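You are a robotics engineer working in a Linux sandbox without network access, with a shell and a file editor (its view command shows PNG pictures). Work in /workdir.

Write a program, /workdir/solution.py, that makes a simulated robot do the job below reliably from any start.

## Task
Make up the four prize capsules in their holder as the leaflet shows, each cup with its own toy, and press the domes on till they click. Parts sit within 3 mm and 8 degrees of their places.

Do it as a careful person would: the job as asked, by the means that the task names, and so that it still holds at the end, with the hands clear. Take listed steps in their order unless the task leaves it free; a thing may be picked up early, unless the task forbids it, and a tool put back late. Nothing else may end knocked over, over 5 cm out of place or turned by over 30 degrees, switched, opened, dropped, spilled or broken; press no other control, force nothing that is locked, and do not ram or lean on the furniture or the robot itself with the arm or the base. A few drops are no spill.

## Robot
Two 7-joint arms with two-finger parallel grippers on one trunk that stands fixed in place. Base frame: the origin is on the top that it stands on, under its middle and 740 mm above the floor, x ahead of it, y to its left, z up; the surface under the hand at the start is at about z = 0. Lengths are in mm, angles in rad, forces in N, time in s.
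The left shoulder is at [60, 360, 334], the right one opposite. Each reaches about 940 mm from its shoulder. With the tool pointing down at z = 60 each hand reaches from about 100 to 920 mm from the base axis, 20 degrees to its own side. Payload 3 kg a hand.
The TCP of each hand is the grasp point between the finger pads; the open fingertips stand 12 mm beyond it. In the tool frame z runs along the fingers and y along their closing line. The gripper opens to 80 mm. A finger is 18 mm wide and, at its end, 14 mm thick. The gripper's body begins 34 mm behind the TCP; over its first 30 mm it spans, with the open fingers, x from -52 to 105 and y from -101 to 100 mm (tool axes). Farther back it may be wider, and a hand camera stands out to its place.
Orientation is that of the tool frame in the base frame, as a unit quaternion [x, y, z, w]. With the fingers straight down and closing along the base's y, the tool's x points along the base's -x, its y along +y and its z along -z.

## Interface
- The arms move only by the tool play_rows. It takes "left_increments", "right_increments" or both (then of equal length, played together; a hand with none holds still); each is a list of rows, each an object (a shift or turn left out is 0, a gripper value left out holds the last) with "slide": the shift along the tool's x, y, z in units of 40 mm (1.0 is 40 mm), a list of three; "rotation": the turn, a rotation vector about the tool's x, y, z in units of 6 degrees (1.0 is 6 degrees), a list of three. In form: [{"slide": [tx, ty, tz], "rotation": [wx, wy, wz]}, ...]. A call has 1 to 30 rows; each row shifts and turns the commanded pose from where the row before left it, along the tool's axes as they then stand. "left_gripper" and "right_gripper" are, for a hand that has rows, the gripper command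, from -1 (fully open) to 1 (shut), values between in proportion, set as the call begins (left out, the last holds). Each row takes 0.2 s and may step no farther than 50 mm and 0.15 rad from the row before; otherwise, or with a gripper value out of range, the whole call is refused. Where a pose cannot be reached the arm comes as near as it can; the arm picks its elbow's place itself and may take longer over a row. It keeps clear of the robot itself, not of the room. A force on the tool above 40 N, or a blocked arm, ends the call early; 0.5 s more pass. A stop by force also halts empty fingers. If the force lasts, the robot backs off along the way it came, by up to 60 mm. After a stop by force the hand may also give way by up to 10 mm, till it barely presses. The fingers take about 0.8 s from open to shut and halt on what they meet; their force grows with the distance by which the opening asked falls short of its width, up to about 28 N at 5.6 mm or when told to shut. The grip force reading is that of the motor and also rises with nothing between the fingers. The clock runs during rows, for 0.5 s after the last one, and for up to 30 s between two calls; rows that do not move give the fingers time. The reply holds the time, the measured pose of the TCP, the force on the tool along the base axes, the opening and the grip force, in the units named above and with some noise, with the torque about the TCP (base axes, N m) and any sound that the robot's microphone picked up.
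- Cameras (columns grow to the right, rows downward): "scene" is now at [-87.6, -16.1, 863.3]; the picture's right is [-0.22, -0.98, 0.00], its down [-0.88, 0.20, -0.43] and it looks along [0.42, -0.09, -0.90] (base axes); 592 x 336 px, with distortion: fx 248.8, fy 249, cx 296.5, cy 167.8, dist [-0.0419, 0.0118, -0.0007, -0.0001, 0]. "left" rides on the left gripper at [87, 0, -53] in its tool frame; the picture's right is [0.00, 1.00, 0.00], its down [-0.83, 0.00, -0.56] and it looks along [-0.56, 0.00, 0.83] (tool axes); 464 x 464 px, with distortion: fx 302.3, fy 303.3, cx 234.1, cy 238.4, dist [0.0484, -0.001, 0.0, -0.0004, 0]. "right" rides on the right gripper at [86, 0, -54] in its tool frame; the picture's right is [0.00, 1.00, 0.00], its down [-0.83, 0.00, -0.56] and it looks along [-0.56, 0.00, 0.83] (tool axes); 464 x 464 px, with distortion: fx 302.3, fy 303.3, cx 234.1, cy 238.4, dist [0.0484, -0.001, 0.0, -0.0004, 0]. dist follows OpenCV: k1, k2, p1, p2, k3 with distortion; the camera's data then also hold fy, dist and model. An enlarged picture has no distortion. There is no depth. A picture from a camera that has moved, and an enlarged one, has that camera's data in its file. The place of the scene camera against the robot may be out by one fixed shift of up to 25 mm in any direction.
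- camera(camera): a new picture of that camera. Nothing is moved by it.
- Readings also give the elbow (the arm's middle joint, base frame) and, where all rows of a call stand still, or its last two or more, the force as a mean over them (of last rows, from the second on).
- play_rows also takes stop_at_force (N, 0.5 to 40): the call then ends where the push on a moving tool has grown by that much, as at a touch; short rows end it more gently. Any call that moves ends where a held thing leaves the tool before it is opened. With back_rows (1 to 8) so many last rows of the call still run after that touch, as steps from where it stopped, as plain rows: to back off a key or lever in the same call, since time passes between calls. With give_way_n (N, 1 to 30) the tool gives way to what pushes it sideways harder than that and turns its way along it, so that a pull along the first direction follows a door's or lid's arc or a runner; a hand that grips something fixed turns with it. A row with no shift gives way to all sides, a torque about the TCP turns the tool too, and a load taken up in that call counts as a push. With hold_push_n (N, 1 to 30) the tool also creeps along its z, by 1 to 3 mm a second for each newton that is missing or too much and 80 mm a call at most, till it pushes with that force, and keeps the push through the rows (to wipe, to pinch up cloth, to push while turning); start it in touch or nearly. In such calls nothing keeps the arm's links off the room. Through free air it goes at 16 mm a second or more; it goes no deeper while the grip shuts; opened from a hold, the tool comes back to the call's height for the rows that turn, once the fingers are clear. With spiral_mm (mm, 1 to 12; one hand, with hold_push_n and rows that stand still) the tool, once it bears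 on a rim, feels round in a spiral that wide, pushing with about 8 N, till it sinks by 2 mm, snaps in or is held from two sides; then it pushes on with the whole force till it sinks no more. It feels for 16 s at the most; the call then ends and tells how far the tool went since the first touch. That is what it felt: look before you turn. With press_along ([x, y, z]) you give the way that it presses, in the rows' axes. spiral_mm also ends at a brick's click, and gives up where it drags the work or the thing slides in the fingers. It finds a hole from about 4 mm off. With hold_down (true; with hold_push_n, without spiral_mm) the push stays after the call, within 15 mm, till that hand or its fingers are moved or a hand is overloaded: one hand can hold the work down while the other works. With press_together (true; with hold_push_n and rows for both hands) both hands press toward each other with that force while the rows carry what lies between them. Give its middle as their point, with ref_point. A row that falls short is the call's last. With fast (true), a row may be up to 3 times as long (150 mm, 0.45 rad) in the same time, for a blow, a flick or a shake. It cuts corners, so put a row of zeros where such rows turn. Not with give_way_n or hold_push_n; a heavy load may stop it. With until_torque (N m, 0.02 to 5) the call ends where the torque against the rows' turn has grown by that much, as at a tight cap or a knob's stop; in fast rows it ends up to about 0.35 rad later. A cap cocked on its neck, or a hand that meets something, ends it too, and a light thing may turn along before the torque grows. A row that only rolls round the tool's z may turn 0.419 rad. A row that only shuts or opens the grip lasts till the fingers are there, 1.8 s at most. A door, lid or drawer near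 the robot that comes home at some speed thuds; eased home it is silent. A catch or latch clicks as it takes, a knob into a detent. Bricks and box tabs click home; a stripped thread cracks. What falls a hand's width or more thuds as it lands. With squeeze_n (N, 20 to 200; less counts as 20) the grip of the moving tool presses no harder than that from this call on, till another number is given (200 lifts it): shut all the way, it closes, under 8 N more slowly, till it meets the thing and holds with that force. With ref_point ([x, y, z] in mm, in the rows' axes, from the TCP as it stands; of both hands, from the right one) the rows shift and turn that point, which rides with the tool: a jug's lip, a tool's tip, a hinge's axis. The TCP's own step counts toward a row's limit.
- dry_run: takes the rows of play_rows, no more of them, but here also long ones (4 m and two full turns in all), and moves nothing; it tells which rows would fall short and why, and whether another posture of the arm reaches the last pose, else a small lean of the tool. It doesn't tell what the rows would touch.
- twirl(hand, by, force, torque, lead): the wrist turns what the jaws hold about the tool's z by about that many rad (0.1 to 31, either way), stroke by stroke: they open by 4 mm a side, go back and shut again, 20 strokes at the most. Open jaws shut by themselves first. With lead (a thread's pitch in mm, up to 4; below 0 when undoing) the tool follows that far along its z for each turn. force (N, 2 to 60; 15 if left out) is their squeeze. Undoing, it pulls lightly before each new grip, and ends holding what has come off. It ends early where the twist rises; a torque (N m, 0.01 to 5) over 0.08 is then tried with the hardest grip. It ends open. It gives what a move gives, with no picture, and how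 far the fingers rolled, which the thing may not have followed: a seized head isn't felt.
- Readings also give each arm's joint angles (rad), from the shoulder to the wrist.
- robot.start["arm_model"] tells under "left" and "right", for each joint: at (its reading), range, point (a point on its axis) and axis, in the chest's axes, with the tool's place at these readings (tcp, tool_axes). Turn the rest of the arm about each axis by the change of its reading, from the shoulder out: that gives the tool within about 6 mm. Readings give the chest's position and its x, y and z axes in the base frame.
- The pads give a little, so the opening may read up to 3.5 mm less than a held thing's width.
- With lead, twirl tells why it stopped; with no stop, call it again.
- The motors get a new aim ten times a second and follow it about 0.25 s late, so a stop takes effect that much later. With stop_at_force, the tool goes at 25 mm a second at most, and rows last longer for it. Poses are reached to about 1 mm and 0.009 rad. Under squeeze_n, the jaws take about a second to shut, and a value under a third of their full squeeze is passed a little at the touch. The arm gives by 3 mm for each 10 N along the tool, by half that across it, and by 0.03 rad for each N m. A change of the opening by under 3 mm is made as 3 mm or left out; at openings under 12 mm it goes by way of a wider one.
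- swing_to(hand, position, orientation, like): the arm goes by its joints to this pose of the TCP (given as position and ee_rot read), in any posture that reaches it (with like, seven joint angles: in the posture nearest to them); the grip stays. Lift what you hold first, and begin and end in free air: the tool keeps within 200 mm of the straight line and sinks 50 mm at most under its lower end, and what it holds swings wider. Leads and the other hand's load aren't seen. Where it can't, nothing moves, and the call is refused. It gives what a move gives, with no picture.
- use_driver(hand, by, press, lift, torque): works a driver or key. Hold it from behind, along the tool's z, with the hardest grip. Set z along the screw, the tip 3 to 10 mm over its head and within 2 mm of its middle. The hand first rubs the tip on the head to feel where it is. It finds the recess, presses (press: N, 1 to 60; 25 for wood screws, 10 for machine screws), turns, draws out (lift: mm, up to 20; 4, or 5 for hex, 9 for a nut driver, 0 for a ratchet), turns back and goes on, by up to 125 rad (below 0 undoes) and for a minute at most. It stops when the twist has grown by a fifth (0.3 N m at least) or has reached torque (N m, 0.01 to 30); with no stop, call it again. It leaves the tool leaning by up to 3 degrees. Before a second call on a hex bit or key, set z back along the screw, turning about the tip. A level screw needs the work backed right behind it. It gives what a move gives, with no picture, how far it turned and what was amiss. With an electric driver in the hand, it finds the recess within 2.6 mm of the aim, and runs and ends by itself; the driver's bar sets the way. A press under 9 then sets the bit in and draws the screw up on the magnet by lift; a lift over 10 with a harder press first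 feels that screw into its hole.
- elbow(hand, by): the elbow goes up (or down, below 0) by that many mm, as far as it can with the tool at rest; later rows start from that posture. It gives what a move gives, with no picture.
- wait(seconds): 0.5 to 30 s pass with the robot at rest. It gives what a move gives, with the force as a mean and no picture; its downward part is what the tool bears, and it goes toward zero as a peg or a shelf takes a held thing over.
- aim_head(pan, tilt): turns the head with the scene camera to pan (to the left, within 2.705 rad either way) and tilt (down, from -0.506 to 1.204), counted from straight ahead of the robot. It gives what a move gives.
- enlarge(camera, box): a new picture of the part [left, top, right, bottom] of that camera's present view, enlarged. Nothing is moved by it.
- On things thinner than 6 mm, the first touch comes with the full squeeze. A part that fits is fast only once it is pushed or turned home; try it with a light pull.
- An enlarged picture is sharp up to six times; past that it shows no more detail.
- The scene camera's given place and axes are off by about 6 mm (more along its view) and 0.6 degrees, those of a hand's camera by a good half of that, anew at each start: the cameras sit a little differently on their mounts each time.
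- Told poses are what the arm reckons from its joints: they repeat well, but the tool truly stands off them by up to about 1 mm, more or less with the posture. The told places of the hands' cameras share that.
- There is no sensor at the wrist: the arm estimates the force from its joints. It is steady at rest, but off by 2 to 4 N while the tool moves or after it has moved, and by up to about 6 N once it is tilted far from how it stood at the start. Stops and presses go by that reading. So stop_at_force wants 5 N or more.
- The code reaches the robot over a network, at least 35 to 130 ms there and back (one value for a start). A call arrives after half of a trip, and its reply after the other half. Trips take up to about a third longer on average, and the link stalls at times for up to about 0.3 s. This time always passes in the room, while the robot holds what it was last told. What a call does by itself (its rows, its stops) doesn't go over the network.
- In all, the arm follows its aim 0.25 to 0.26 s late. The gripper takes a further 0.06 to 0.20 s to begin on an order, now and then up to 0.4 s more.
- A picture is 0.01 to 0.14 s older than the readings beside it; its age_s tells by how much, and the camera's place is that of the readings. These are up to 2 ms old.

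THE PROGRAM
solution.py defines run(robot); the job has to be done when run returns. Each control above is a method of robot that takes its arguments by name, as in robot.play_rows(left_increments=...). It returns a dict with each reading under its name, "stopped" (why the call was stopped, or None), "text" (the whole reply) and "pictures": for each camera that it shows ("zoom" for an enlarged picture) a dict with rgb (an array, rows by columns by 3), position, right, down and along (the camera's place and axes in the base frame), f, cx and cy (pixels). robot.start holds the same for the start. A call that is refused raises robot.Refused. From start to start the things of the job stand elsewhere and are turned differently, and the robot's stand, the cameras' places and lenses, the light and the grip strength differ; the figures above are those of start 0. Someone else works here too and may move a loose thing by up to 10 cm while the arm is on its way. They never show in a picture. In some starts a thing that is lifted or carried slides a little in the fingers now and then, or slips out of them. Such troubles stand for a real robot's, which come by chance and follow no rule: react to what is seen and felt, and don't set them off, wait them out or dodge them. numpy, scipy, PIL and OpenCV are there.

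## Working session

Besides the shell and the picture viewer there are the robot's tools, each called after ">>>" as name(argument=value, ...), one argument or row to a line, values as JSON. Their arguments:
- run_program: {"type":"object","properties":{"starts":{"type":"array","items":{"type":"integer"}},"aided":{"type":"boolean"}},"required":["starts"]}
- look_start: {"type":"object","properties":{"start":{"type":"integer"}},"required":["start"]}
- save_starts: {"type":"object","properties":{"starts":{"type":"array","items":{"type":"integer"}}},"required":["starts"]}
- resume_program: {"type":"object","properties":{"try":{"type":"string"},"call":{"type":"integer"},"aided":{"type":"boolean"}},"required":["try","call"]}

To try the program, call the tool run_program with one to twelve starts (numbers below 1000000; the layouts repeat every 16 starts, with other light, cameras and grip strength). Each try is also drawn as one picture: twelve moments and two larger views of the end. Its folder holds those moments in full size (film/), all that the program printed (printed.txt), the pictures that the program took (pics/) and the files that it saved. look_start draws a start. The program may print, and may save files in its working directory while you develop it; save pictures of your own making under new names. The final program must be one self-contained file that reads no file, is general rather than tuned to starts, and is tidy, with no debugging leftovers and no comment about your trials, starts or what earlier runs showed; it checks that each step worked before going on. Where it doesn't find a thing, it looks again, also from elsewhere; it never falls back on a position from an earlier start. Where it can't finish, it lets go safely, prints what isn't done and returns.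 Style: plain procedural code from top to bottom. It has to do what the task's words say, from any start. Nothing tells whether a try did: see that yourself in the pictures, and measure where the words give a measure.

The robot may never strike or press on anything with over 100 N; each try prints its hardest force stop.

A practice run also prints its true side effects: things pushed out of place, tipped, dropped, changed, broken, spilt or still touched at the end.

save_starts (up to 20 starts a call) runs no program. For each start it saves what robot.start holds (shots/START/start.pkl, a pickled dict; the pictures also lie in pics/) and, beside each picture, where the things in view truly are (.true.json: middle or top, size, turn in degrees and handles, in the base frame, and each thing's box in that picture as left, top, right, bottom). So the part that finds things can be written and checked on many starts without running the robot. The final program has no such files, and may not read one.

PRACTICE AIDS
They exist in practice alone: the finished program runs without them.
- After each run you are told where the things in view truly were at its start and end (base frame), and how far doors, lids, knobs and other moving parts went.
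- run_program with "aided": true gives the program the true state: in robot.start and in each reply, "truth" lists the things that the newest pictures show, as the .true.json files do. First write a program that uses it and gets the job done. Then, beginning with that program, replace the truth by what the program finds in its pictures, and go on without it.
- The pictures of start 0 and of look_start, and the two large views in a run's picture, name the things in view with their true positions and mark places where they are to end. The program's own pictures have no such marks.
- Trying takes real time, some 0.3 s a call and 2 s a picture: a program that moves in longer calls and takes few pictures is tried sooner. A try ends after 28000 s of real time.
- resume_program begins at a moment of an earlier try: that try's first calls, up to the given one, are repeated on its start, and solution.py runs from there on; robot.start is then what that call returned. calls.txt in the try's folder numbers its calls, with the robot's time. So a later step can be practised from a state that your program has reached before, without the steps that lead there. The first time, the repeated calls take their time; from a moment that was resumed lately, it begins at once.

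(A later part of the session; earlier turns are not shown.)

```bash
cd /workdir && cat src/70_handle.py
```

```text
# ---------------------------------------------------------------- getting hold of a part

def new_part(name, foot=None, seat=None):
    """What is known of a part. `face` is the way a toy faces, and `tilt` a rotation vector. `failed` lists
    the hand's yaws in goes that failed, `visited` where it was sought, and `hitches` why it got stuck."""
    return {"name": name, "size": SIZES[kind_of(name)], "seat": seat, "foot": foot, "face": None, "tilt": np.zeros(2),
            "goes": 0, "corrections": 0, "failed": [], "visited": [], "hitches": []}


def visits(part, place):
    return sum(apart(place, spot) < 30 for spot in part["visited"])


def is_level(part):
    return part["size"] == SIZES[kind_of(part["name"])]


def seat_foot(part):
    return at(seats_of(world["holder"])[part["seat"]], part["size"].level)


def hover_height(part):
    """The TCP's height from which a hand looks at the part and comes down on it."""
    return part["foot"][2] + part["size"].grip + 46


def grip_point(part, yaw, lean, short):
    """Where the TCP is in the grip. A leaning hand keeps its fingertips off the table."""
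    return part["foot"] + at(-short * heading(yaw), max(part["size"].grip, 13.5 + 8 * lean))


def failures(part, yaw):
    """How often the part has been handled in vain with the hand at about this yaw."""
    return sum(abs(wrap(yaw - failed)) < 0.6 for failed in part["failed"])


def carry_plans(part, tried):
    """Plans, best first: a way to the part, not near a yaw in `tried`, and the ways on to its seat.

    A toy's two yaws differ by the turn that it needs, and best show its face to the camera.
    """
    size, foot, seat, front = part["size"], part["foot"], seat_foot(part), world["holder"][2]
    onward = front if part["face"] is None else part["face"] + np.pi
    plans = []
    for hand in HANDS:
        picks = ways_to(hand, foot[:2], foot[2] + size.grip, hover_height(part), onward + TURNS, size.width + 20,
                        posts_around(foot))
        drops = ways_to(hand, seat[:2], seat[2] + size.grip, max(*world["tops"], 36) + size.grip + 10, front + TURNS,
                        size.width + 10, posts_around(seat))
        for pick in picks:
            aside = abs(wrap(pick["yaw"] - onward))
            fitting = [drop for drop in drops if part["face"] is None
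                       or abs(wrap(pick["yaw"] - onward - drop["yaw"] + front)) < 0.01]
            if fitting and all(abs(wrap(pick["yaw"] - yaw)) > 1.5 for yaw in tried):
                changes = np.abs([drop["posture"] - pick["posture"] for drop in fitting])
                costs = (np.array([drop["cost"] + 0.3 * abs(wrap(drop["yaw"] - front)) + 3 * failures(part, drop["yaw"])
                                   for drop in fitting]) + 0.25 * changes.max(1) + 0.4 * changes[:, 4])
                cost = (pick["cost"] + costs.min() + 0.25 * np.abs(pick["posture"] - joints(hand)).max()
                        + 0.5 * (position(other(hand))[2] < 300) + 3 * failures(part, pick["yaw"])
                        + (part["face"] is not None) * (0.8 * min(aside, 1) + 2.5 * (aside > 0.9)))
                plans.append((cost, pick, [fitting[index] for index in costs.argsort()]))
    return [plan[1:] for plan in sorted(plans, key=lambda plan: plan[0])]


def ways_in_stance(part, yaws, lean, short):
    """Both hands' ways to the part at these yaws, leaning so much and with the TCP so far short of its axis."""
    point, gap, posts = grip_point(part, yaws[0], lean, short), part["size"].width + 20, posts_around(part["foot"])
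    return [dict(way, short=short) for hand in HANDS
            for way in ways_to(hand, point[:2], point[2], hover_height(part), np.array(yaws), gap, posts, lean)]


def any_ways(part):
    """Ways to the part with any yaw, or with the hand leaning away from the nearest pillar or seat; best first."""
    tall = pillars() + [(*seat, 32) for seat in seats_of(world["holder"])]
    facing = bearing(min(tall, key=lambda post: apart(post, part["foot"]) - post[2])[:2] - part["foot"][:2])
    stances = [(TURNS, 0, 0)] + [([facing + aside], lean, short) for aside in (0, -0.35, 0.35)
                                 for lean, short in LEANS if short < part["size"].radius]
    return sorted((way for stance in stances for way in ways_in_stance(part, *stance)),
                  key=lambda way: way["cost"] + 3 * way["lean"] + 0.15 * way["short"]
                  + 25 * abs(part["tilt"] @ heading(way["yaw"])))


def measure(hand, part, reach, level=False):
    """Look closely within `reach` of the part's place. Tells whether it was measured there.

    With `level`, a cup's or dome's height is measured too.
    """
    kind, foot = kind_of(part["name"]), part["foot"]
    if kind in TOYS:
        found = find_face(look(hand, foot + EYES[kind][1] * UP, 36 + 2 * reach), kind, foot, reach, part["face"])
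        if found:
            part["foot"], part["face"] = found
        trace_part("face", part, found is not None)
        return found is not None
    view = look(hand, foot + BANDS[kind][1] * UP, 62 + 2 * reach)
    found, _, share = measure_band(view, kind, foot, reach, height=2 * level)
    clear = share > (0.5 if level else 0.3)
    if clear:
        part["foot"] = found
    trace_part("band", part, share)
    return clear


def sight(hand, part):
    """From above, find the part on the table anew. Tells whether it is about there."""
    name, view = part["name"], look(hand)
    if name == "dome":
        spot, _, score = measure_band(view, name, at(part["foot"], 0), 35)
    else:
        score, _, spot = next(found for found in find_parts([view], part["foot"], (150, 150)) if found[1] == name)
    trace("sight", name, score, spot[:2] - part["foot"][:2])
    forget(part["foot"])
    if score < 0.5:
        return False
    if name in TOYS:
        spot = fit_toy(name, [toy_outline(view, spot)], spot)[1]
    if apart(spot, part["foot"]) > 10:
        part["face"] = None
    if part["face"] is None:
        part["foot"] = at(spot, 0)
    note_parts([(1, name, part["foot"][:2])])
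    return True


def come_over(part):
    """Bring a hand over the part, ready to grip it. Gives the plan, or None if the part has to be found anew."""
    tried = []
    for _ in range(8):
        plans = carry_plans(part, tried if part["face"] is None else [])
        pick, drops = next((plan for plan in plans[:24:3] if take_way(plan[0])), (None, None))
        if not pick:
            if part["foot"][2] < 6 and not (part["name"] in TOYS and set_upright(part)):
                bring_out(part)
            return None
        hand, planned = pick["hand"], part["face"]
        if part["foot"][2] < 6 and not sight(hand, part):
            return None
        if apart(part["foot"], pick["target"]) > 25:
            tried = []
            continue
        measured = measure(hand, part, 9)
        if part["name"] not in TOYS:
            if not measured:
                forget(part["foot"])
            return (pick, drops) if measured else None
        if part["foot"][2] > 6 and not measured:
            part["failed"].append(pick["yaw"])
        elif planned is not None and part["face"] is not None and abs(wrap(part["face"] - planned)) < 0.2:
            return dict(pick, yaw=pick["yaw"] + wrap(part["face"] - planned)), drops
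        tried.append(pick["yaw"])
    return None


def holds(hand, part):
    return abs(now[hand + "_finger_gap"] - part["size"].width) < part["size"].play


def in_hand(hand, part):
    """The part's foot in the tool's frame, and how its face is turned against the hand."""
    turn = None if part["face"] is None else wrap(part["face"] - yaw_of(hand))
    return orientation(hand).inv().apply(part["foot"] - position(hand)), turn


def follow(hand, part, hold):
    """Set the part's place from the hand that holds it."""
    part["foot"] = position(hand) + orientation(hand).apply(hold[0])
    part["face"] = None if hold[1] is None else wrap(yaw_of(hand) + hold[1])


def rise(hand, height):
    for _ in range(3):
        if position(hand)[2] > height or move(hand, at(now[hand]["aim"][0], height), pace=12):
            return


def let_go(hand, part):
    """Open the fingers, at first only a little, so that they don't kick the part, and lift them clear."""
    set_fingers(hand, now[hand + "_finger_gap"] + (1.6 if part["name"] in TOYS else 2.5))
    set_fingers(hand, part["size"].width + part["size"].play + 8)
    now[hand]["load"] = 0.0
    rise(hand, hover_height(part))


def take_up(part, way):
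    """Grip the part and lift it. Gives its hold in the hand, or None."""
    hand, stance = way["hand"], (way["yaw"], way["lean"], way["short"])
    level, top, point = part["foot"][2], hover_height(part), grip_point(part, *stance)
    set_fingers(hand, part["size"].width + 20)
    if move(hand, at(point, top), turn=pointing_down(way["yaw"], way["lean"])):
        move(hand, point, pace=12, stop_at_force=10)
    there = np.linalg.norm(position(hand) - point) < 3
    if there and not way["lean"] and is_level(part):
        there = measure(hand, part, 5, level=True) or part["name"] in TOYS
    if there and apart(grip_point(part, *stance), position(hand)) < 3:
        set_fingers(hand, 0, squeeze_n=20)
        trace("gripped", now[hand + "_finger_gap"], position(hand) - point)
        if holds(hand, part):
            forget(part["foot"])
            offset, turn = in_hand(hand, part)
            now[hand]["load"] = point[2] - level
            rise(hand, top)
            return offset * [1, 0, 1], turn
    trace("NOTE grip failed", part["name"], there, now[hand + "_finger_gap"], position(hand) - point)
    part["foot"][2] = level
    part["failed"].append(way["yaw"])
    let_go(hand, part)
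    return None


# ---------------------------------------------------------------- awkward parts

def free_spots(place):
    """Spots on the table where a hand has room on all its sides, the nearest to `place` first."""
    spots = level_grid((300, 0), (180, 460), 20, 0.0).reshape(-1, 3)
    near, far = (np.column_stack([spots + height * UP, np.full(len(spots), radius)])[:, None]
                 for height, radius in ((10, 55), (80, 120)))
    room = np.minimum.reduce([post_clearance(near, posts_around(np.zeros(2))), post_clearance(far, pillars()),
                              leaflet_clearance(far)])
    return sorted(spots[room > 0], key=lambda spot: apart(spot, place))


def lower_aside(hand, part, lean):
    """Lower the held part over a free spot of the table, with the hand leaning so much, or else where it is."""
    low = now[hand]["load"]
    if holds(hand, part):
        take_nearest([way for spot in free_spots(position(hand))[:60:10] for yaw in TURNS[::3, None]
                      for way in ways_to(hand, spot[:2], low, low + 60, yaw, 60, posts_around(spot), lean)])
        trace("ASIDE", position(hand), joints(hand), now[hand + "_finger_gap"])
    if holds(hand, part) and move(hand, at(now[hand]["aim"][0], low + 8), pace=12, stop_at_force=10):
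        sink(hand, 8, pace=5, stop_at_force=8)


def put_aside(hand, part, lean):
    lower_aside(hand, part, lean)
    if holds(hand, part):
        note_parts([(1, part["name"], position(hand)[:2])])
    part["foot"] = at(position(hand), 0)
    let_go(hand, part)


def bring_out(wanted):
    """Move a part that an upright hand can't take or see from its front, or else its neighbour, to a free spot.

    If there is no way to either, a hand looks whether the part really lies where it was thought to.
    """
    parts = [wanted] + [new_part(name, at(place, 0)) for name, place in world["loose"]
                        if 22 < apart(place, wanted["foot"]) < 90]
    part, way = next(((part, way) for part in parts for way in any_ways(part)[:30:3] if take_way(way)), (None, None))
    if not way:
        trace("NOTE no way", wanted["foot"])
        way = is_level(wanted) and take_nearest(viewing_ways(wanted["foot"], 40, 140))
        if way:
            sight(way["hand"], wanted)
        return
    planned = part["foot"]
    trace("BRING OUT", part["name"], way["hand"], way["lean"], way["short"], way["own"], part["foot"])
    if is_level(part):
        if not sight(way["hand"], part) or apart(part["foot"], planned) > 7:
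            return
        measure(way["hand"], part, 9)
    if take_up(part, way):
        put_aside(way["hand"], part, way["lean"])


def bring_out_tilted(part, foot, lean):
    """Move a cup or dome that lies with its foot there and with that lean to a free spot."""
    size = part["size"]
    point = foot + Rotation.from_rotvec([*lean, 0]).apply(size.grip * UP)
    low = max(foot[2] - size.radius * np.sin(np.linalg.norm(lean)), 0)
    bring_out(dict(part, size=size._replace(grip=point[2] - low, play=9.0), tilt=lean, foot=at(point, low)))


def views_round(part):
    """Views of a part from up to three sides."""
    ways, views = viewing_ways(part["foot"], 30, part["foot"][2] + 110), []
    while len(views) < 3 and (way := take_nearest(ways)):
        if not (views or part["name"] == "dome" or sight(way["hand"], part)):
            break
        views.append(look(way["hand"], part["foot"] + 14 * UP, 4 * part["size"].radius + 55))
        ways = [later for later in ways if abs(wrap(later["yaw"] - way["yaw"])) > 1.2]
    return views


def take_leaning(part, yaws):
    """Take a part with the hand leaning forward as far as there is room for. Gives the way, or None."""
    way = take_nearest([dict(way, cost=way["cost"] - 30 * lean + 3 * failures(part, yaw))
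                        for lean in (0.6, 0.48, 0.25, 0) for yaw in yaws
                        for way in ways_in_stance(part, [yaw], lean, 4)])
    if not way:
        bring_out(part)
    trace("TURN", part["name"], way and way["lean"])
    return way if way and take_up(part, way) else None


def turn_over(part, yaws, lean, height):
    """Take a part with the hand leaning forward, and let it go at that height with the hand leaning back so much."""
    way = take_leaning(part, yaws)
    if way:
        now[way["hand"]]["load"] = height
        put_aside(way["hand"], part, lean)
        forget(part["foot"])
        look_over_table()


def tip_out(toy, seat):
    """Take the cup in which a toy lies out of its seat, empty it over the table, and set it down."""
    cup, own_toy, _ = world["capsules"][seat]
    held = dict(cup, foot=seat_foot(cup), size=cup["size"]._replace(grip=28.0))
    world["done"][seat], own_toy["foot"] = 0, None
    way = take_leaning(held, TURNS[::3])
    if way:
        hand, upright = way["hand"], now[way["hand"]]["load"]
        now[hand]["load"] = 55.0
        lower_aside(hand, held, -1.45)
        note_parts([(1, toy["name"], position(hand)[:2])])
        rise(hand, 115)
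        now[hand]["load"] = upright
        put_aside(hand, held, 0.8 * way["lean"])
        look_over_table()
    cup["foot"] = held["foot"]


def lift_off_holder(spot):
    """If a dome lies on the holder near `spot`, move it to the table. Tells whether one was seen."""
    dome = new_part("dome", at(spot, 20))
    views = views_round(dome)
    if not views:
        return False
    foot, lean, share = find_tilted_band(views, "dome", dome["foot"], 45)
    trace_part("POSE on holder", dict(dome, foot=foot), (np.degrees(np.linalg.norm(lean)), share))
    if share < (0.45 if all_known() else 0.3):
        return False
    if any(apart(foot, seat) < 6 for seat in seats_of(world["holder"])):
        foot[2] = max(foot[2], RIM)     # the fingers stay over the cup's rim
    bring_out_tilted(dome, foot, lean)
    return True


def stand_up(part, views):
    """If a toy has toppled, stand it up. Tells whether it had."""
    name = part["name"]
    outlines = [toy_outline(view, part["foot"]) for view in views]
    starts = [(0, 0)] + [(tilt, toward) for tilt in (LYING[name], 2.7) for toward in TURNS[::6]]
    pose = min((fit_toy(name, outlines, part["foot"], *start) for start in starts), key=lambda fit: fit[0])[1]
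    trace_part("POSE", part, np.degrees(pose[2:]))
    if abs(pose[2]) > 0.5:
        turn_over(dict(part, size=SIZES["toppled"], foot=at(pose, 0), face=None), [pose[3] + np.pi], -1.05, 26.0)
    return abs(pose[2]) > 0.5


def set_level(part, views):
    """If a cup or dome lies tilted or upside down, set it level on the table. Tells whether it did lie so."""
    kind = kind_of(part["name"])
    foot, lean, share = find_tilted_band(views, kind, at(part["foot"], 0), 22)
    tilt = np.linalg.norm(lean)
    trace_part("POSE", dict(part, foot=foot), (np.degrees(tilt), share))
    if kind == "cup" and share < 0.55:
        turn_over(dict(part, size=SIZES["upturned"]), TURNS[::3], -1.45, 55.0)
    elif share < 0.25:
        return False
    elif kind == "dome" and 22 < foot[2] < 33:
        yaws = bearing(lean) - np.pi / 2 + np.array([0, -0.6, 0.6])
        turn_over(dict(part, size=SIZES["upturned"], foot=at(foot, 0)), yaws, -1.45, 55.0)
    elif tilt > 0.05:
        bring_out_tilted(part, foot, lean)
    else:
        part["foot"] = at(foot, max(foot[2], 0))
        return False
    return True


def set_upright(part):
    """Look at a loose part from all sides, and set it upright if it isn't. Tells whether there was need."""
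    views = views_round(part) if part["foot"][2] < 6 else []
    return len(views) > 1 and (stand_up if part["name"] in TOYS else set_level)(part, views)


# ---------------------------------------------------------------- putting a part in its place

def carry(hand, part, drops):
    """Bring the held part over its seat. Tells whether it got there in the hand."""
    return any(holds(hand, part) and take_way(drop) for drop in drops[:15:3]) and holds(hand, part)


def place_for(hand, part):
    """Where the hand's camera shows that the part's foot belongs: a cup in its seat's ring, a dome on
    its cup, and a toy midway between the middles of both."""
    kind, goal = kind_of(part["name"]), seat_foot(part)
    view, shifts = look(hand, at(goal, 25), 80), []
    for band in {"cup": ["seat"], "dome": ["cup"]}.get(kind, ["seat", "cup"]):
        foot = at(goal, FLOOR if band == "cup" else 0)
        found, _, share = measure_band(view, band, foot, 4, height=3 * (kind == "dome"))
        trace("under", band, found - foot, share)
        if share > 0.25:
            shifts.append(found - foot)
    return goal + np.mean(shifts, 0) if shifts else goal


def measure_held(hand, part, hold):
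    """The part's hold as the hand's camera shows it now. A toy may have turned, a cup or dome slid down."""
    kind = kind_of(part["name"])
    follow(hand, part, hold)
    before = dict(part)  # dev
    if kind in TOYS:
        measure(hand, part, 5)
        trace("held", orientation(hand).inv().apply(part["foot"] - before["foot"]), before["face"] and np.degrees(wrap(part["face"] - before["face"])))
    else:
        view = look(hand, part["foot"] + BANDS[kind][1] * UP, 70)
        squash = 0.73 if kind == "cup" else max(0, 51 - now[hand + "_finger_gap"]) / 2
        found, _, share = max((fit_band([view], kind, part["foot"] - slid * UP, (0.05, 2, 0), squash=squash)
                               for slid in np.arange(0, 10, 1.5)), key=lambda fit: fit[2])
        if kind == "dome":
            found = fit_band([view], kind, found, (0.5, 0.5, 0), squash=squash)[0]
        trace("held (3, 0.1)", squash, orientation(hand).inv().apply(found - part["foot"]), np.zeros(2), share)
        if share > 0.25:
            part["foot"] = found
    trace_part("over", part, 0)
    return in_hand(hand, part)


def line_up(hand, hold, goal, yaw, within):
    """Bring the held part's foot to `goal`. The arm follows no tiny step, so it comes at it anew in short hops."""
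    target = goal - pointing_down(yaw).apply(hold[0])
    move(hand, target, turn=pointing_down(yaw), pace=8, stop_at_force=10)
    for hop in range(14):
        miss = apart(goal, position(hand) + orientation(hand).apply(hold[0]))
        trace("line up", miss, position(hand)[2] - target[2])
        if miss < within * (1 + hop / 14) or now["stopped"]:
            break
        move(hand, target + at(2 * heading(2.4 * hop), 4), target, pace=5)
    return not now["stopped"]


def set_down(hand, part, hold):
    """From over its seat, put the held part in its place and let go.

    A dome is let go just over the cup's rim: pushed on in the grip, it would jolt the cup and shift the toy.
    """
    kind, yaw = kind_of(part["name"]), yaw_of(hand)
    if kind == "dome":
        line_up(hand, hold, at(seat_foot(part), RIM + 16), yaw, 5)
    goal = place_for(hand, part)
    hold = measure_held(hand, part, hold)
    if hold[1] is not None:
        yaw = world["holder"][2] + np.pi - hold[1]
    ready = 25.0 if kind == "cup" else RIM + 4
    if line_up(hand, hold, at(goal, ready), yaw, 0.35 if kind == "dome" else 0.6):
        depths = {"cup": ready - goal[2] - 0.3, "dome": ready - goal[2] - 5.3}
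        sink(hand, depths.get(kind, now[hand]["aim"][0][2] - TIP - RIM - 1.5), pace=5, stop_at_force=8)
    follow(hand, part, hold)
    trace("down", part["foot"] - goal, now["stopped"], now[hand + "_finger_gap"])
    part["foot"][2] = part["size"].level
    world["tops"][part["seat"]] = part["size"].level + part["size"].height
    let_go(hand, part)


def dome_on_seat(hand, part):
    """Measure a dome on its cup. Gives how far it leans, or None if it isn't there."""
    foot = at(part["foot"], part["size"].level + 1.5)
    found, lean, share = measure_band(look(hand, foot, 76), "dome", foot, 7, height=3, lean=0.1)
    trace("dome on seat", found - seat_foot(part), lean * 57, share)
    if share < 0.3:
        return None
    part["foot"] = found
    return np.linalg.norm(lean)


def press_home(hand, part):
    """Press a dome that lies level on its cup with shut fingers, harder each time. Tells whether it went home."""
    move(hand, part["foot"] + 53 * UP, pace=12)
    lean = dome_on_seat(hand, part)
    if lean is None or lean > 0.03 or part["foot"][2] > RIM - 1.4:
        trace("NOTE cocked")
        part["failed"].append(yaw_of(hand))
        return False
    loose, clicks = part["foot"], now["clicks"]
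    set_fingers(hand, 0)
    going = move(hand, loose + (part["size"].height + TIP + 3) * UP, pace=5, stop_at_force=10)
    unloaded = now[hand + "_wrist_force"][2]
    for _ in range(10):
        if not going or now["clicks"] > clicks or now[hand + "_wrist_force"][2] - unloaded > 31:
            break
        going = sink(hand, 1.5)
        trace("press", position(hand) - loose, np.subtract(now[hand + "_wrist_force"], [0, 0, unloaded]), now["clicks"] - clicks)
    sink(hand, now[hand]["aim"][0][2] - loose[2] - 53, pace=4)
    set_fingers(hand, 70)
    seen = dome_on_seat(hand, part) is not None
    rise(hand, hover_height(part))
    trace("capsule", now["clicks"] > clicks, part["foot"] - loose)
    trace_seat(part["seat"])
    return now["clicks"] > clicks or (seen and part["foot"][2] < loose[2] - 0.9)


def askew(part):
    """How far a toy has to turn to face the holder's front."""
    return 0 if part["face"] is None else wrap(world["holder"][2] + np.pi - part["face"])


def set_right(hand, part, middle):
    """Turn a toy by turning its cup, or else push it to `middle` between half-shut fingers."""
    if abs(askew(part)) > ASKEW:
        yaws, turn = TURNS, np.clip(askew(part), -0.7, 0.7)
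        low, gap = FLOOR + SIZES["cup"].grip, SIZES["cup"].width
    else:
        yaws, turn = bearing(middle - part["foot"]) + np.array([-np.pi / 2, np.pi / 2]), 0
        low, gap = RIM + TIP + 1.3, NUDGE_GAPS[part["name"]]
    trace("SET RIGHT", part["name"], np.degrees(askew(part)), middle - part["foot"])
    set_fingers(hand, gap + 22)
    way = take_nearest(ways_to(hand, middle[:2], low, hover_height(part), yaws, gap + 22, posts_around(middle)))
    if (way and move(hand, at(middle, low + 10), pace=12, stop_at_force=10)
            and move(hand, at(middle, low), pace=5, stop_at_force=8)):
        set_fingers(hand, gap + 4)
        set_fingers(hand, 0 if turn else gap)
        trace("nudged", now[hand + "_finger_gap"], position(hand) - middle, now[hand + "_grasp_force"])
        if turn and move(hand, now[hand]["aim"][0], turn=pointing_down(way["yaw"] + turn)):
            part["face"] = wrap(part["face"] + turn)
        if not turn:
            part["foot"] = at(middle, part["size"].level)
        set_fingers(hand, now[hand + "_finger_gap"] + 3)
        set_fingers(hand, gap + 12)
    rise(hand, hover_height(part))
```

```bash
cd /workdir && cat src/80_job.py src/60_survey.py; cat e31.py m_toys.py m_domes.py; cat sh.sh
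```

```text
# ---------------------------------------------------------------- the job

def sits_right(part, middle):
    """Whether a cup or toy may be left as it is. With each correction, a little more is allowed."""
    trace("sits", part["name"], part["foot"] - middle, np.degrees(askew(part)))
    slack = 1 + 0.18 * min(part["corrections"], 4)
    return apart(part["foot"], middle) < slack * OFF and abs(askew(part)) < slack * ASKEW


def locate(part):
    """Choose the place at which to go for a part. Tells whether it can be gone for there.

    A toy that has fallen on the holder's plate, into another's cup, or into its own with no face to be seen,
    is brought back to the table instead.
    """
    spot, seats = whereabouts(part), seats_of(world["holder"])
    part["visited"].append(spot.copy())
    if part["name"] in TOYS and part["failed"]:
        seat = int(np.argmin(np.linalg.norm(seats - spot[:2], axis=1)))
        nook = min(nooks_of(world["holder"]), key=lambda nook: apart(nook, spot))
        if apart(spot, seats[seat]) < 18 and world["done"][seat] in (1, 2):
            if seat != part["seat"] or visits(part, spot) > 1:
                trace("TIP OUT", part["name"], seat)
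                tip_out(part, seat)
                return False
            spot = seat_foot(part)
        elif apart(spot, nook) < 30 and visits(part, spot) % 2:
            bring_out(dict(part, size=part["size"]._replace(play=8.0), foot=at(nook, FLOOR)))
            return False
    part.update(foot=spot, face=None)
    return True


def start_over(part, spot):
    """Look for a part that got away at `spot`. If that is by the holder, a dome may have stayed on it,
    and the toys in the open capsules have to be measured again."""
    part.update(foot=None, face=None)
    look_over_table()
    if over_holder(spot, 50):
        for _ in range(3):
            if part["name"] != "dome" or not lift_off_holder(spot):
                break
        world["done"] = [1 if done == 2 else done for done in world["done"]]


def try_to_put_in(part):
    """One go at a part. Tells whether it sits right now. Its place is cleared if it has to be found anew.

    After a mishap, it isn't taken for granted that the part stands upright.
    """
    name = part["name"]
    if part["foot"] is None and not locate(part):
        return False
    trace("=====", part["name"], part["seat"], part["foot"])
    wary = part["goes"] > 2 or part["failed"] or over_holder(part["foot"], part["size"].radius - 5)
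    plan = None if wary and set_upright(part) else come_over(part)
    if not plan:
        part["foot"] = None
        return False
    pick, drops = plan
    hand = pick["hand"]
    if name != "dome" and apart(part["foot"], seat_foot(part)) < 15:
        forget(part["foot"])
        middle = place_for(hand, part)
        if sits_right(part, middle):
            return True
        part["corrections"] += 1
        if name in TOYS:
            set_right(hand, part, middle)
            return False
    hold = take_up(part, pick)
    if not hold:
        look_over_table()
        if len(part["failed"]) > 1 and part["foot"][2] < 6:
            part["foot"] = None
        return False
    if not carry(hand, part, drops):
        trace_part("LOST", part, (now["stopped"], now[hand + "_finger_gap"], position(hand)))
        part["failed"].append(pick["yaw"])
        spot = position(hand)
        put_aside(hand, part, 0)
        start_over(part, spot)
        return False
    set_down(hand, part, hold)
    if name != "dome":
        return measure(hand, part, 9) and sits_right(part, place_for(hand, part))
    if press_home(hand, part):
        return True
    start_over(part, seat_foot(part))
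    return False


def empty_hands():
    """Lower whatever a hand still holds till it touches, and let it go."""
    for hand in HANDS:
        if now[hand]["load"]:
            move(hand, at(position(hand), now[hand]["load"]), pace=5, stop_at_force=8)
            set_fingers(hand, 70)
            now[hand]["load"] = 0.0
            rise(hand, 130)


def next_part():
    """The part that is due: all cups, then all toys, then all domes. One that got stuck comes after the others."""
    def order(part):
        return len(part["hitches"]) // 2, world["done"][part["seat"]], len(part["hitches"])

    due = [parts[done] for parts, done in zip(world["capsules"], world["done"]) if done < 3]
    return min((part for part in due if len(part["hitches"]) < 3), key=order, default=None)


def make_up_capsules():
    while part := next_part():
        part["goes"] += 1
        try:
            if try_to_put_in(part):
                world["done"][part["seat"]] += 1
            elif part["goes"] >= 16:
                raise Stuck("it doesn't get into its place")
        except (Stuck, now["robot"].Refused) as reason:
            trace("NOTE stuck", part["name"], reason)
            part.update(goes=0, visited=[], hitches=part["hitches"] + [str(reason)])
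            empty_hands()
    for seat, (parts, done) in enumerate(zip(world["capsules"], world["done"])):
        if done < 3:
            print(f"Not done in capsule {seat + 1} from the left: {', '.join(part['name'] for part in parts[done:])}.",
                  f"The {parts[done]['name']}: {parts[done]['hitches'][-1]}.")


def run(robot):
    now.update(robot.start, robot=robot, clicks=0)
    world.update(loose=[], done=[0] * 4, tops=[BANDS["seat"][1]] * 4, span=(-400, 400))
    read_arm_models(robot.start)
    for hand in HANDS:
        take_aim_from_readings(hand)
        note_mount(hand, robot.start["pictures"][hand])
        rise(hand, 390)
    try:
        clear_the_view()
        settle_cameras(survey())
        look_over_table()
        trace("loose", world["loose"])
        make_up_capsules()
    except (Stuck, robot.Refused) as reason:
        print(f"Nothing is done: {reason}.")
    clear_the_view()


# ---------------------------------------------------------------- getting to know the table

def posts_around(spot):
    """The holder's plate, and all loose parts and seats but those at `spot`, as upright cylinders."""
    posts = [(*place, *SIZES[kind_of(name)][:2]) for name, place in world["loose"]]
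    posts += [(*seat, 32 if top < 40 else 27, top) for seat, top in zip(seats_of(world["holder"]), world["tops"])]
    plate = [(*(world["holder"][:2] + along * heading(world["holder"][2] + np.pi / 2)), 36.5, FLOOR + 0.5)
             for along in range(-160, 161, 20)]
    return [post for post in posts if apart(post, spot) > 20] + plate


def pillars():
    """The arms' stands and the mast, as upright cylinders."""
    return [(*shoulder(hand)[:2], 103, 400) for hand in HANDS] + [(0, 0, 40, 900)]


def skyline():
    """What a travelling hand has to pass over."""
    if "holder" not in world:
        return [(0, 0, 1e4, 280)]
    return [(0, 0, 1e4, 36)] + [(*seat, 36, top) for seat, top in zip(seats_of(world["holder"]), world["tops"])]


def clear_the_view():
    """Lift both hands and park them at their own sides."""
    for hand in sorted(HANDS, key=lambda hand: position(hand)[2]):
        park(hand, -0.38 * np.sign(shoulder(hand)[1]))


def table_views(camera):
    """All that a camera sees, and six parts of the table enlarged."""
    return [look(camera)] + [look(camera, np.array([x, y, 0]), 560) for x in (450, 150) for y in (480, -480, 0)]


def note_parts(found):
    """Keep the loose parts that were seen clearly."""
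    placed = [part["name"] for parts, done in zip(world["capsules"], world["done"]) for part in parts[:min(done, 2)]]
    for score, name, place in found:
        if score > 0.55 and name not in placed:
            world["loose"] = [(known, spot) for known, spot in world["loose"]
                              if apart(spot, place) > 22 and (known != name or name == "dome")] + [(name, place)]


def forget(spot):
    world["loose"] = [(name, place) for name, place in world["loose"] if apart(place, spot) > 22]


def lookouts():
    """Set up one camera after another to overlook the table: the head's, if there is a head, then the hands'."""
    if "head pan, tilt" in now:
        for pan, tilt in ((0, 1.1), (0.3, 1.0), (-0.3, 1.0)):
            call("aim_head", pan=pan, tilt=tilt)
            now["head view"] = view_of(call("camera", camera="scene")["pictures"]["scene"], "scene")
            yield "scene"
        del now["head view"]
    for ahead, aside in product((270, 220), (0, -170, 170, -320, 320)):
        way = take_nearest([way for hand in HANDS
                            for way in ways_to(hand, np.array([ahead, aside]), 400, 400, np.zeros(1), 80, [])])
        if way:
            yield way["hand"]


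def survey():
    """Find the holder and read the leaflet. Gives the views that showed them."""
    for camera in lookouts():
        views = table_views(camera)
        holder = find_holder(views, (340, 0), (180, 540))
        leaflet = holder is not None and find_leaflet(views, holder)
        plan = leaflet and read_leaflet(camera, leaflet)
        if plan:
            capsules = [[new_part(name, seat=seat) for name in (*pair, "dome")] for seat, pair in enumerate(zip(*plan))]
            world.update(holder=holder, leaflet=leaflet, capsules=capsules)
            return views
    raise Stuck("the holder and its leaflet can't be made out")


def calibrate(hand):
    """Correct the hand's camera by views of the empty holder from three sides. Gives the holder."""
    holder = world["holder"]
    ways = ways_to(hand, holder[:2], 100, 220, holder[2] + np.radians([0, -70, 70]), 80, [])
    families = [[way for way in ways if np.allclose(way["posture"][:6], first["posture"][:6])] for first in ways]
    for family in sorted(families, key=lambda family: sum(way["cost"] - 20 for way in family))[:6]:
        way = min(family, key=lambda way: abs(way["yaw"] - holder[2]))
        found = find_holder([look(hand)], holder[:2], (90, 220)) if take_way(way) else None
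        if found is None or not move(hand, at(found, 100)):
            continue
        views = []
        for way in sorted(family, key=lambda way: way["yaw"]):
            if swing(hand, rolled_to(hand, [joints(hand)], way["yaw"])[0], at(found, 100), pointing_down(way["yaw"])):
                views.append(look(hand))
        if len(views) > 1:
            found = fit_camera(hand, views, found, np.array([4, 4, 7, 0.006, 0.006, 0.006, 10, 10, 0.05]))
            trace("calibrated", hand, len(views), found, 1, world[hand + " fix"] * [1, 1, 1, 57, 57, 57])
            if found is not None:
                return found
            del world[hand + " fix"]
    raise Stuck(f"the {hand} hand's camera can't make out the holder")


def settle_cameras(views):
    """Calibrate the hands' cameras, and bring the survey's views in line with theirs."""
    surveyed = world["holder"]
    for hand in sorted(HANDS, key=lambda hand: -apart(shoulder(hand), surveyed)):
        holder = calibrate(hand)
        if "head view" in now:
            world["scene fix"] = np.append(at(holder - surveyed, 0) @ views[0]["told"][1], np.zeros(3))
            fit_camera("scene", views[1:], holder, np.array([20, 20, 20, 1e-4, 1e-4, 1e-4, 0.01, 0.01, 0.02]))
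        trace("scene fix", camera_pose(views[0])[0] - views[0]["told"][0], holder - surveyed)
        world.update(holder=holder, leaflet=find_leaflet(views, holder) or world["leaflet"])


def viewing_ways(spot, back, height):
    """Ways for a hand to look at `spot` from any side, standing so far back and so high."""
    return [way for hand in HANDS for yaw in TURNS[::2, None]
            for way in ways_to(hand, spot[:2] - back * heading(yaw[0]), height, height, yaw, 80, [])]


def all_known():
    return len(world["loose"]) + sum(world["done"]) >= 12


def look_over_table(enough=all_known):
    """Bring the list of loose parts up to date: with the head camera, and then with the hands' cameras
    over one stretch of the table after another, behind the shoulders first, till `enough` is found."""
    if "head view" in now:
        clear_the_view()
        note_parts(find_parts(table_views("scene"), (310, 0), (320, 760)))
    for ahead, aside in ((130, 180), (110, -210), (370, 90), (380, -230), (230, -20), (-20, 200), (340, 300)):
        for hand in HANDS[::-1]:
            if enough():
                return
            spot = shoulder(hand)[:2] + [ahead, aside * np.sign(shoulder(hand)[1])]
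            way = take_nearest(viewing_ways(spot, 100, 320))
            if way:
                note_parts(find_parts([look(way["hand"])], spot, (260, 260)))
                trace("searched", spot, len(world["loose"]))


def look_over_holder(toy):
    """Note a toy that a hand's camera shows in a cup or on the holder's plate. The cat doesn't show on the plate."""
    holder, step = world["holder"], 1.5
    way = take_nearest([way for hand in HANDS
                        for way in ways_to(hand, holder[:2], 220, 220, holder[2] + TURNS[::12], 80, [])])
    if way:
        grid = level_grid(holder[:2], (60, 200), step, 32.0)
        patch = mosaic([look(way["hand"])], grid, step)
        like = likeness(toy, patch) * (1 - np.max([likeness(cup, patch) for cup in CUPS], 0))
        in_cup = np.any([np.linalg.norm(grid[..., :2] - seat, axis=2) < 12
                         for seat, done in zip(seats_of(holder), world["done"]) if done in (1, 2)], 0)
        score = ring_mean(like, 0, 11, step) * (in_cup if toy == "cat" else over_holder(grid))
        trace("on holder", toy, score.max(), grid[peak(score)][:2] - holder[:2])
        note_parts([(score.max(), toy, grid[peak(score)][:2])])


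def whereabouts(part):
    """Where to go for a part: the place nearest to its seat of those least visited in vain.

    If none is known that is still worth a visit, all cameras look for one.
    """
    def known():
        places = [(visits(part, place) // 2, apart(place, seat_foot(part)), *place)
                  for name, place in world["loose"] if name == part["name"]]
        return [place[2:] for place in sorted(places) if place[0] < 2]

    if not known():
        look_over_table(known)
    if not known() and part["name"] in TOYS:
        look_over_holder(part["name"])
    if not known():
        raise Stuck("it can't be got at" if part["visited"] else "it can't be found")
    return at(known()[0], 0)


plain_carry, DONE, RNG = carry, set(), []


def carry(hand, part, drops):
    if not RNG:
        RNG.append(np.random.default_rng(int(abs(world["holder"][0] * 1e6)) % 100000))
    rng, key = RNG[0], (part["name"], part["seat"])
    if key in DONE or part["name"] not in MODE:
        return plain_carry(hand, part, drops)
    if not plain_carry(hand, part, drops):
        return False
    DONE.add(key)
    seat, mode = seat_foot(part), "dome"
    if part["name"] == "dome":
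        move(hand, at(seat[:2] + [rng.uniform(-14, 14), rng.choice([-1, 1]) * rng.uniform(0, 40)], position(hand)[2]))
    else:
        mode = rng.choice(["lean", "lean", "niche", "wrong"])
        empty = [k for k in range(4) if world["done"][k] == 1 and abs(k - part["seat"]) == 1]
        if mode == "wrong" and empty:
            move(hand, at(seats_of(world["holder"])[empty[0]], position(hand)[2]))
        elif mode == "niche":
            move(hand, at(seat[:2] + [rng.choice([-26, 26]), -40 if part["seat"] < 2 else 40], position(hand)[2]))
            sink(hand, position(hand)[2] - 62)
        else:
            yaw = yaw_of(hand)
            move(hand, at(seat[:2] - 15 * heading(yaw), 85), turn=pointing_down(yaw, 0.55))
            move(hand, at(seat[:2] + 17 * heading(yaw), 80), turn=pointing_down(yaw, -1.1))
    here = position(hand)
    set_fingers(hand, now[hand + "_finger_gap"] + 7)
    set_fingers(hand, 70)
    move(hand, position(hand) + 40 * UP, turn=pointing_down(yaw_of(hand)))
    look(hand)
    t = true_of(part["name"], here)
    trace("DROP", mode, part["name"], part["seat"], (here - seat).round(), "->", t and (np.array(t["centre"]) - at(seat, 0)).round(), t and t["tilt"])
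    return False
MODE = TOYS
MODE = ("dome",)
#!/bin/bash
for f in runs/$1*/trace.txt; do echo "## $f"; grep -a "DROP\|NOTE\|BRING\|STOPPED\|TIP OUT\|on holder\|POSE\|TURN\|refused\|ASIDE" $f | sed 's/; the commanded.*//; s/  */ /g; s/yaw err.*//' | cut -c1-${2:-135} | head -${3:-45}; done
```

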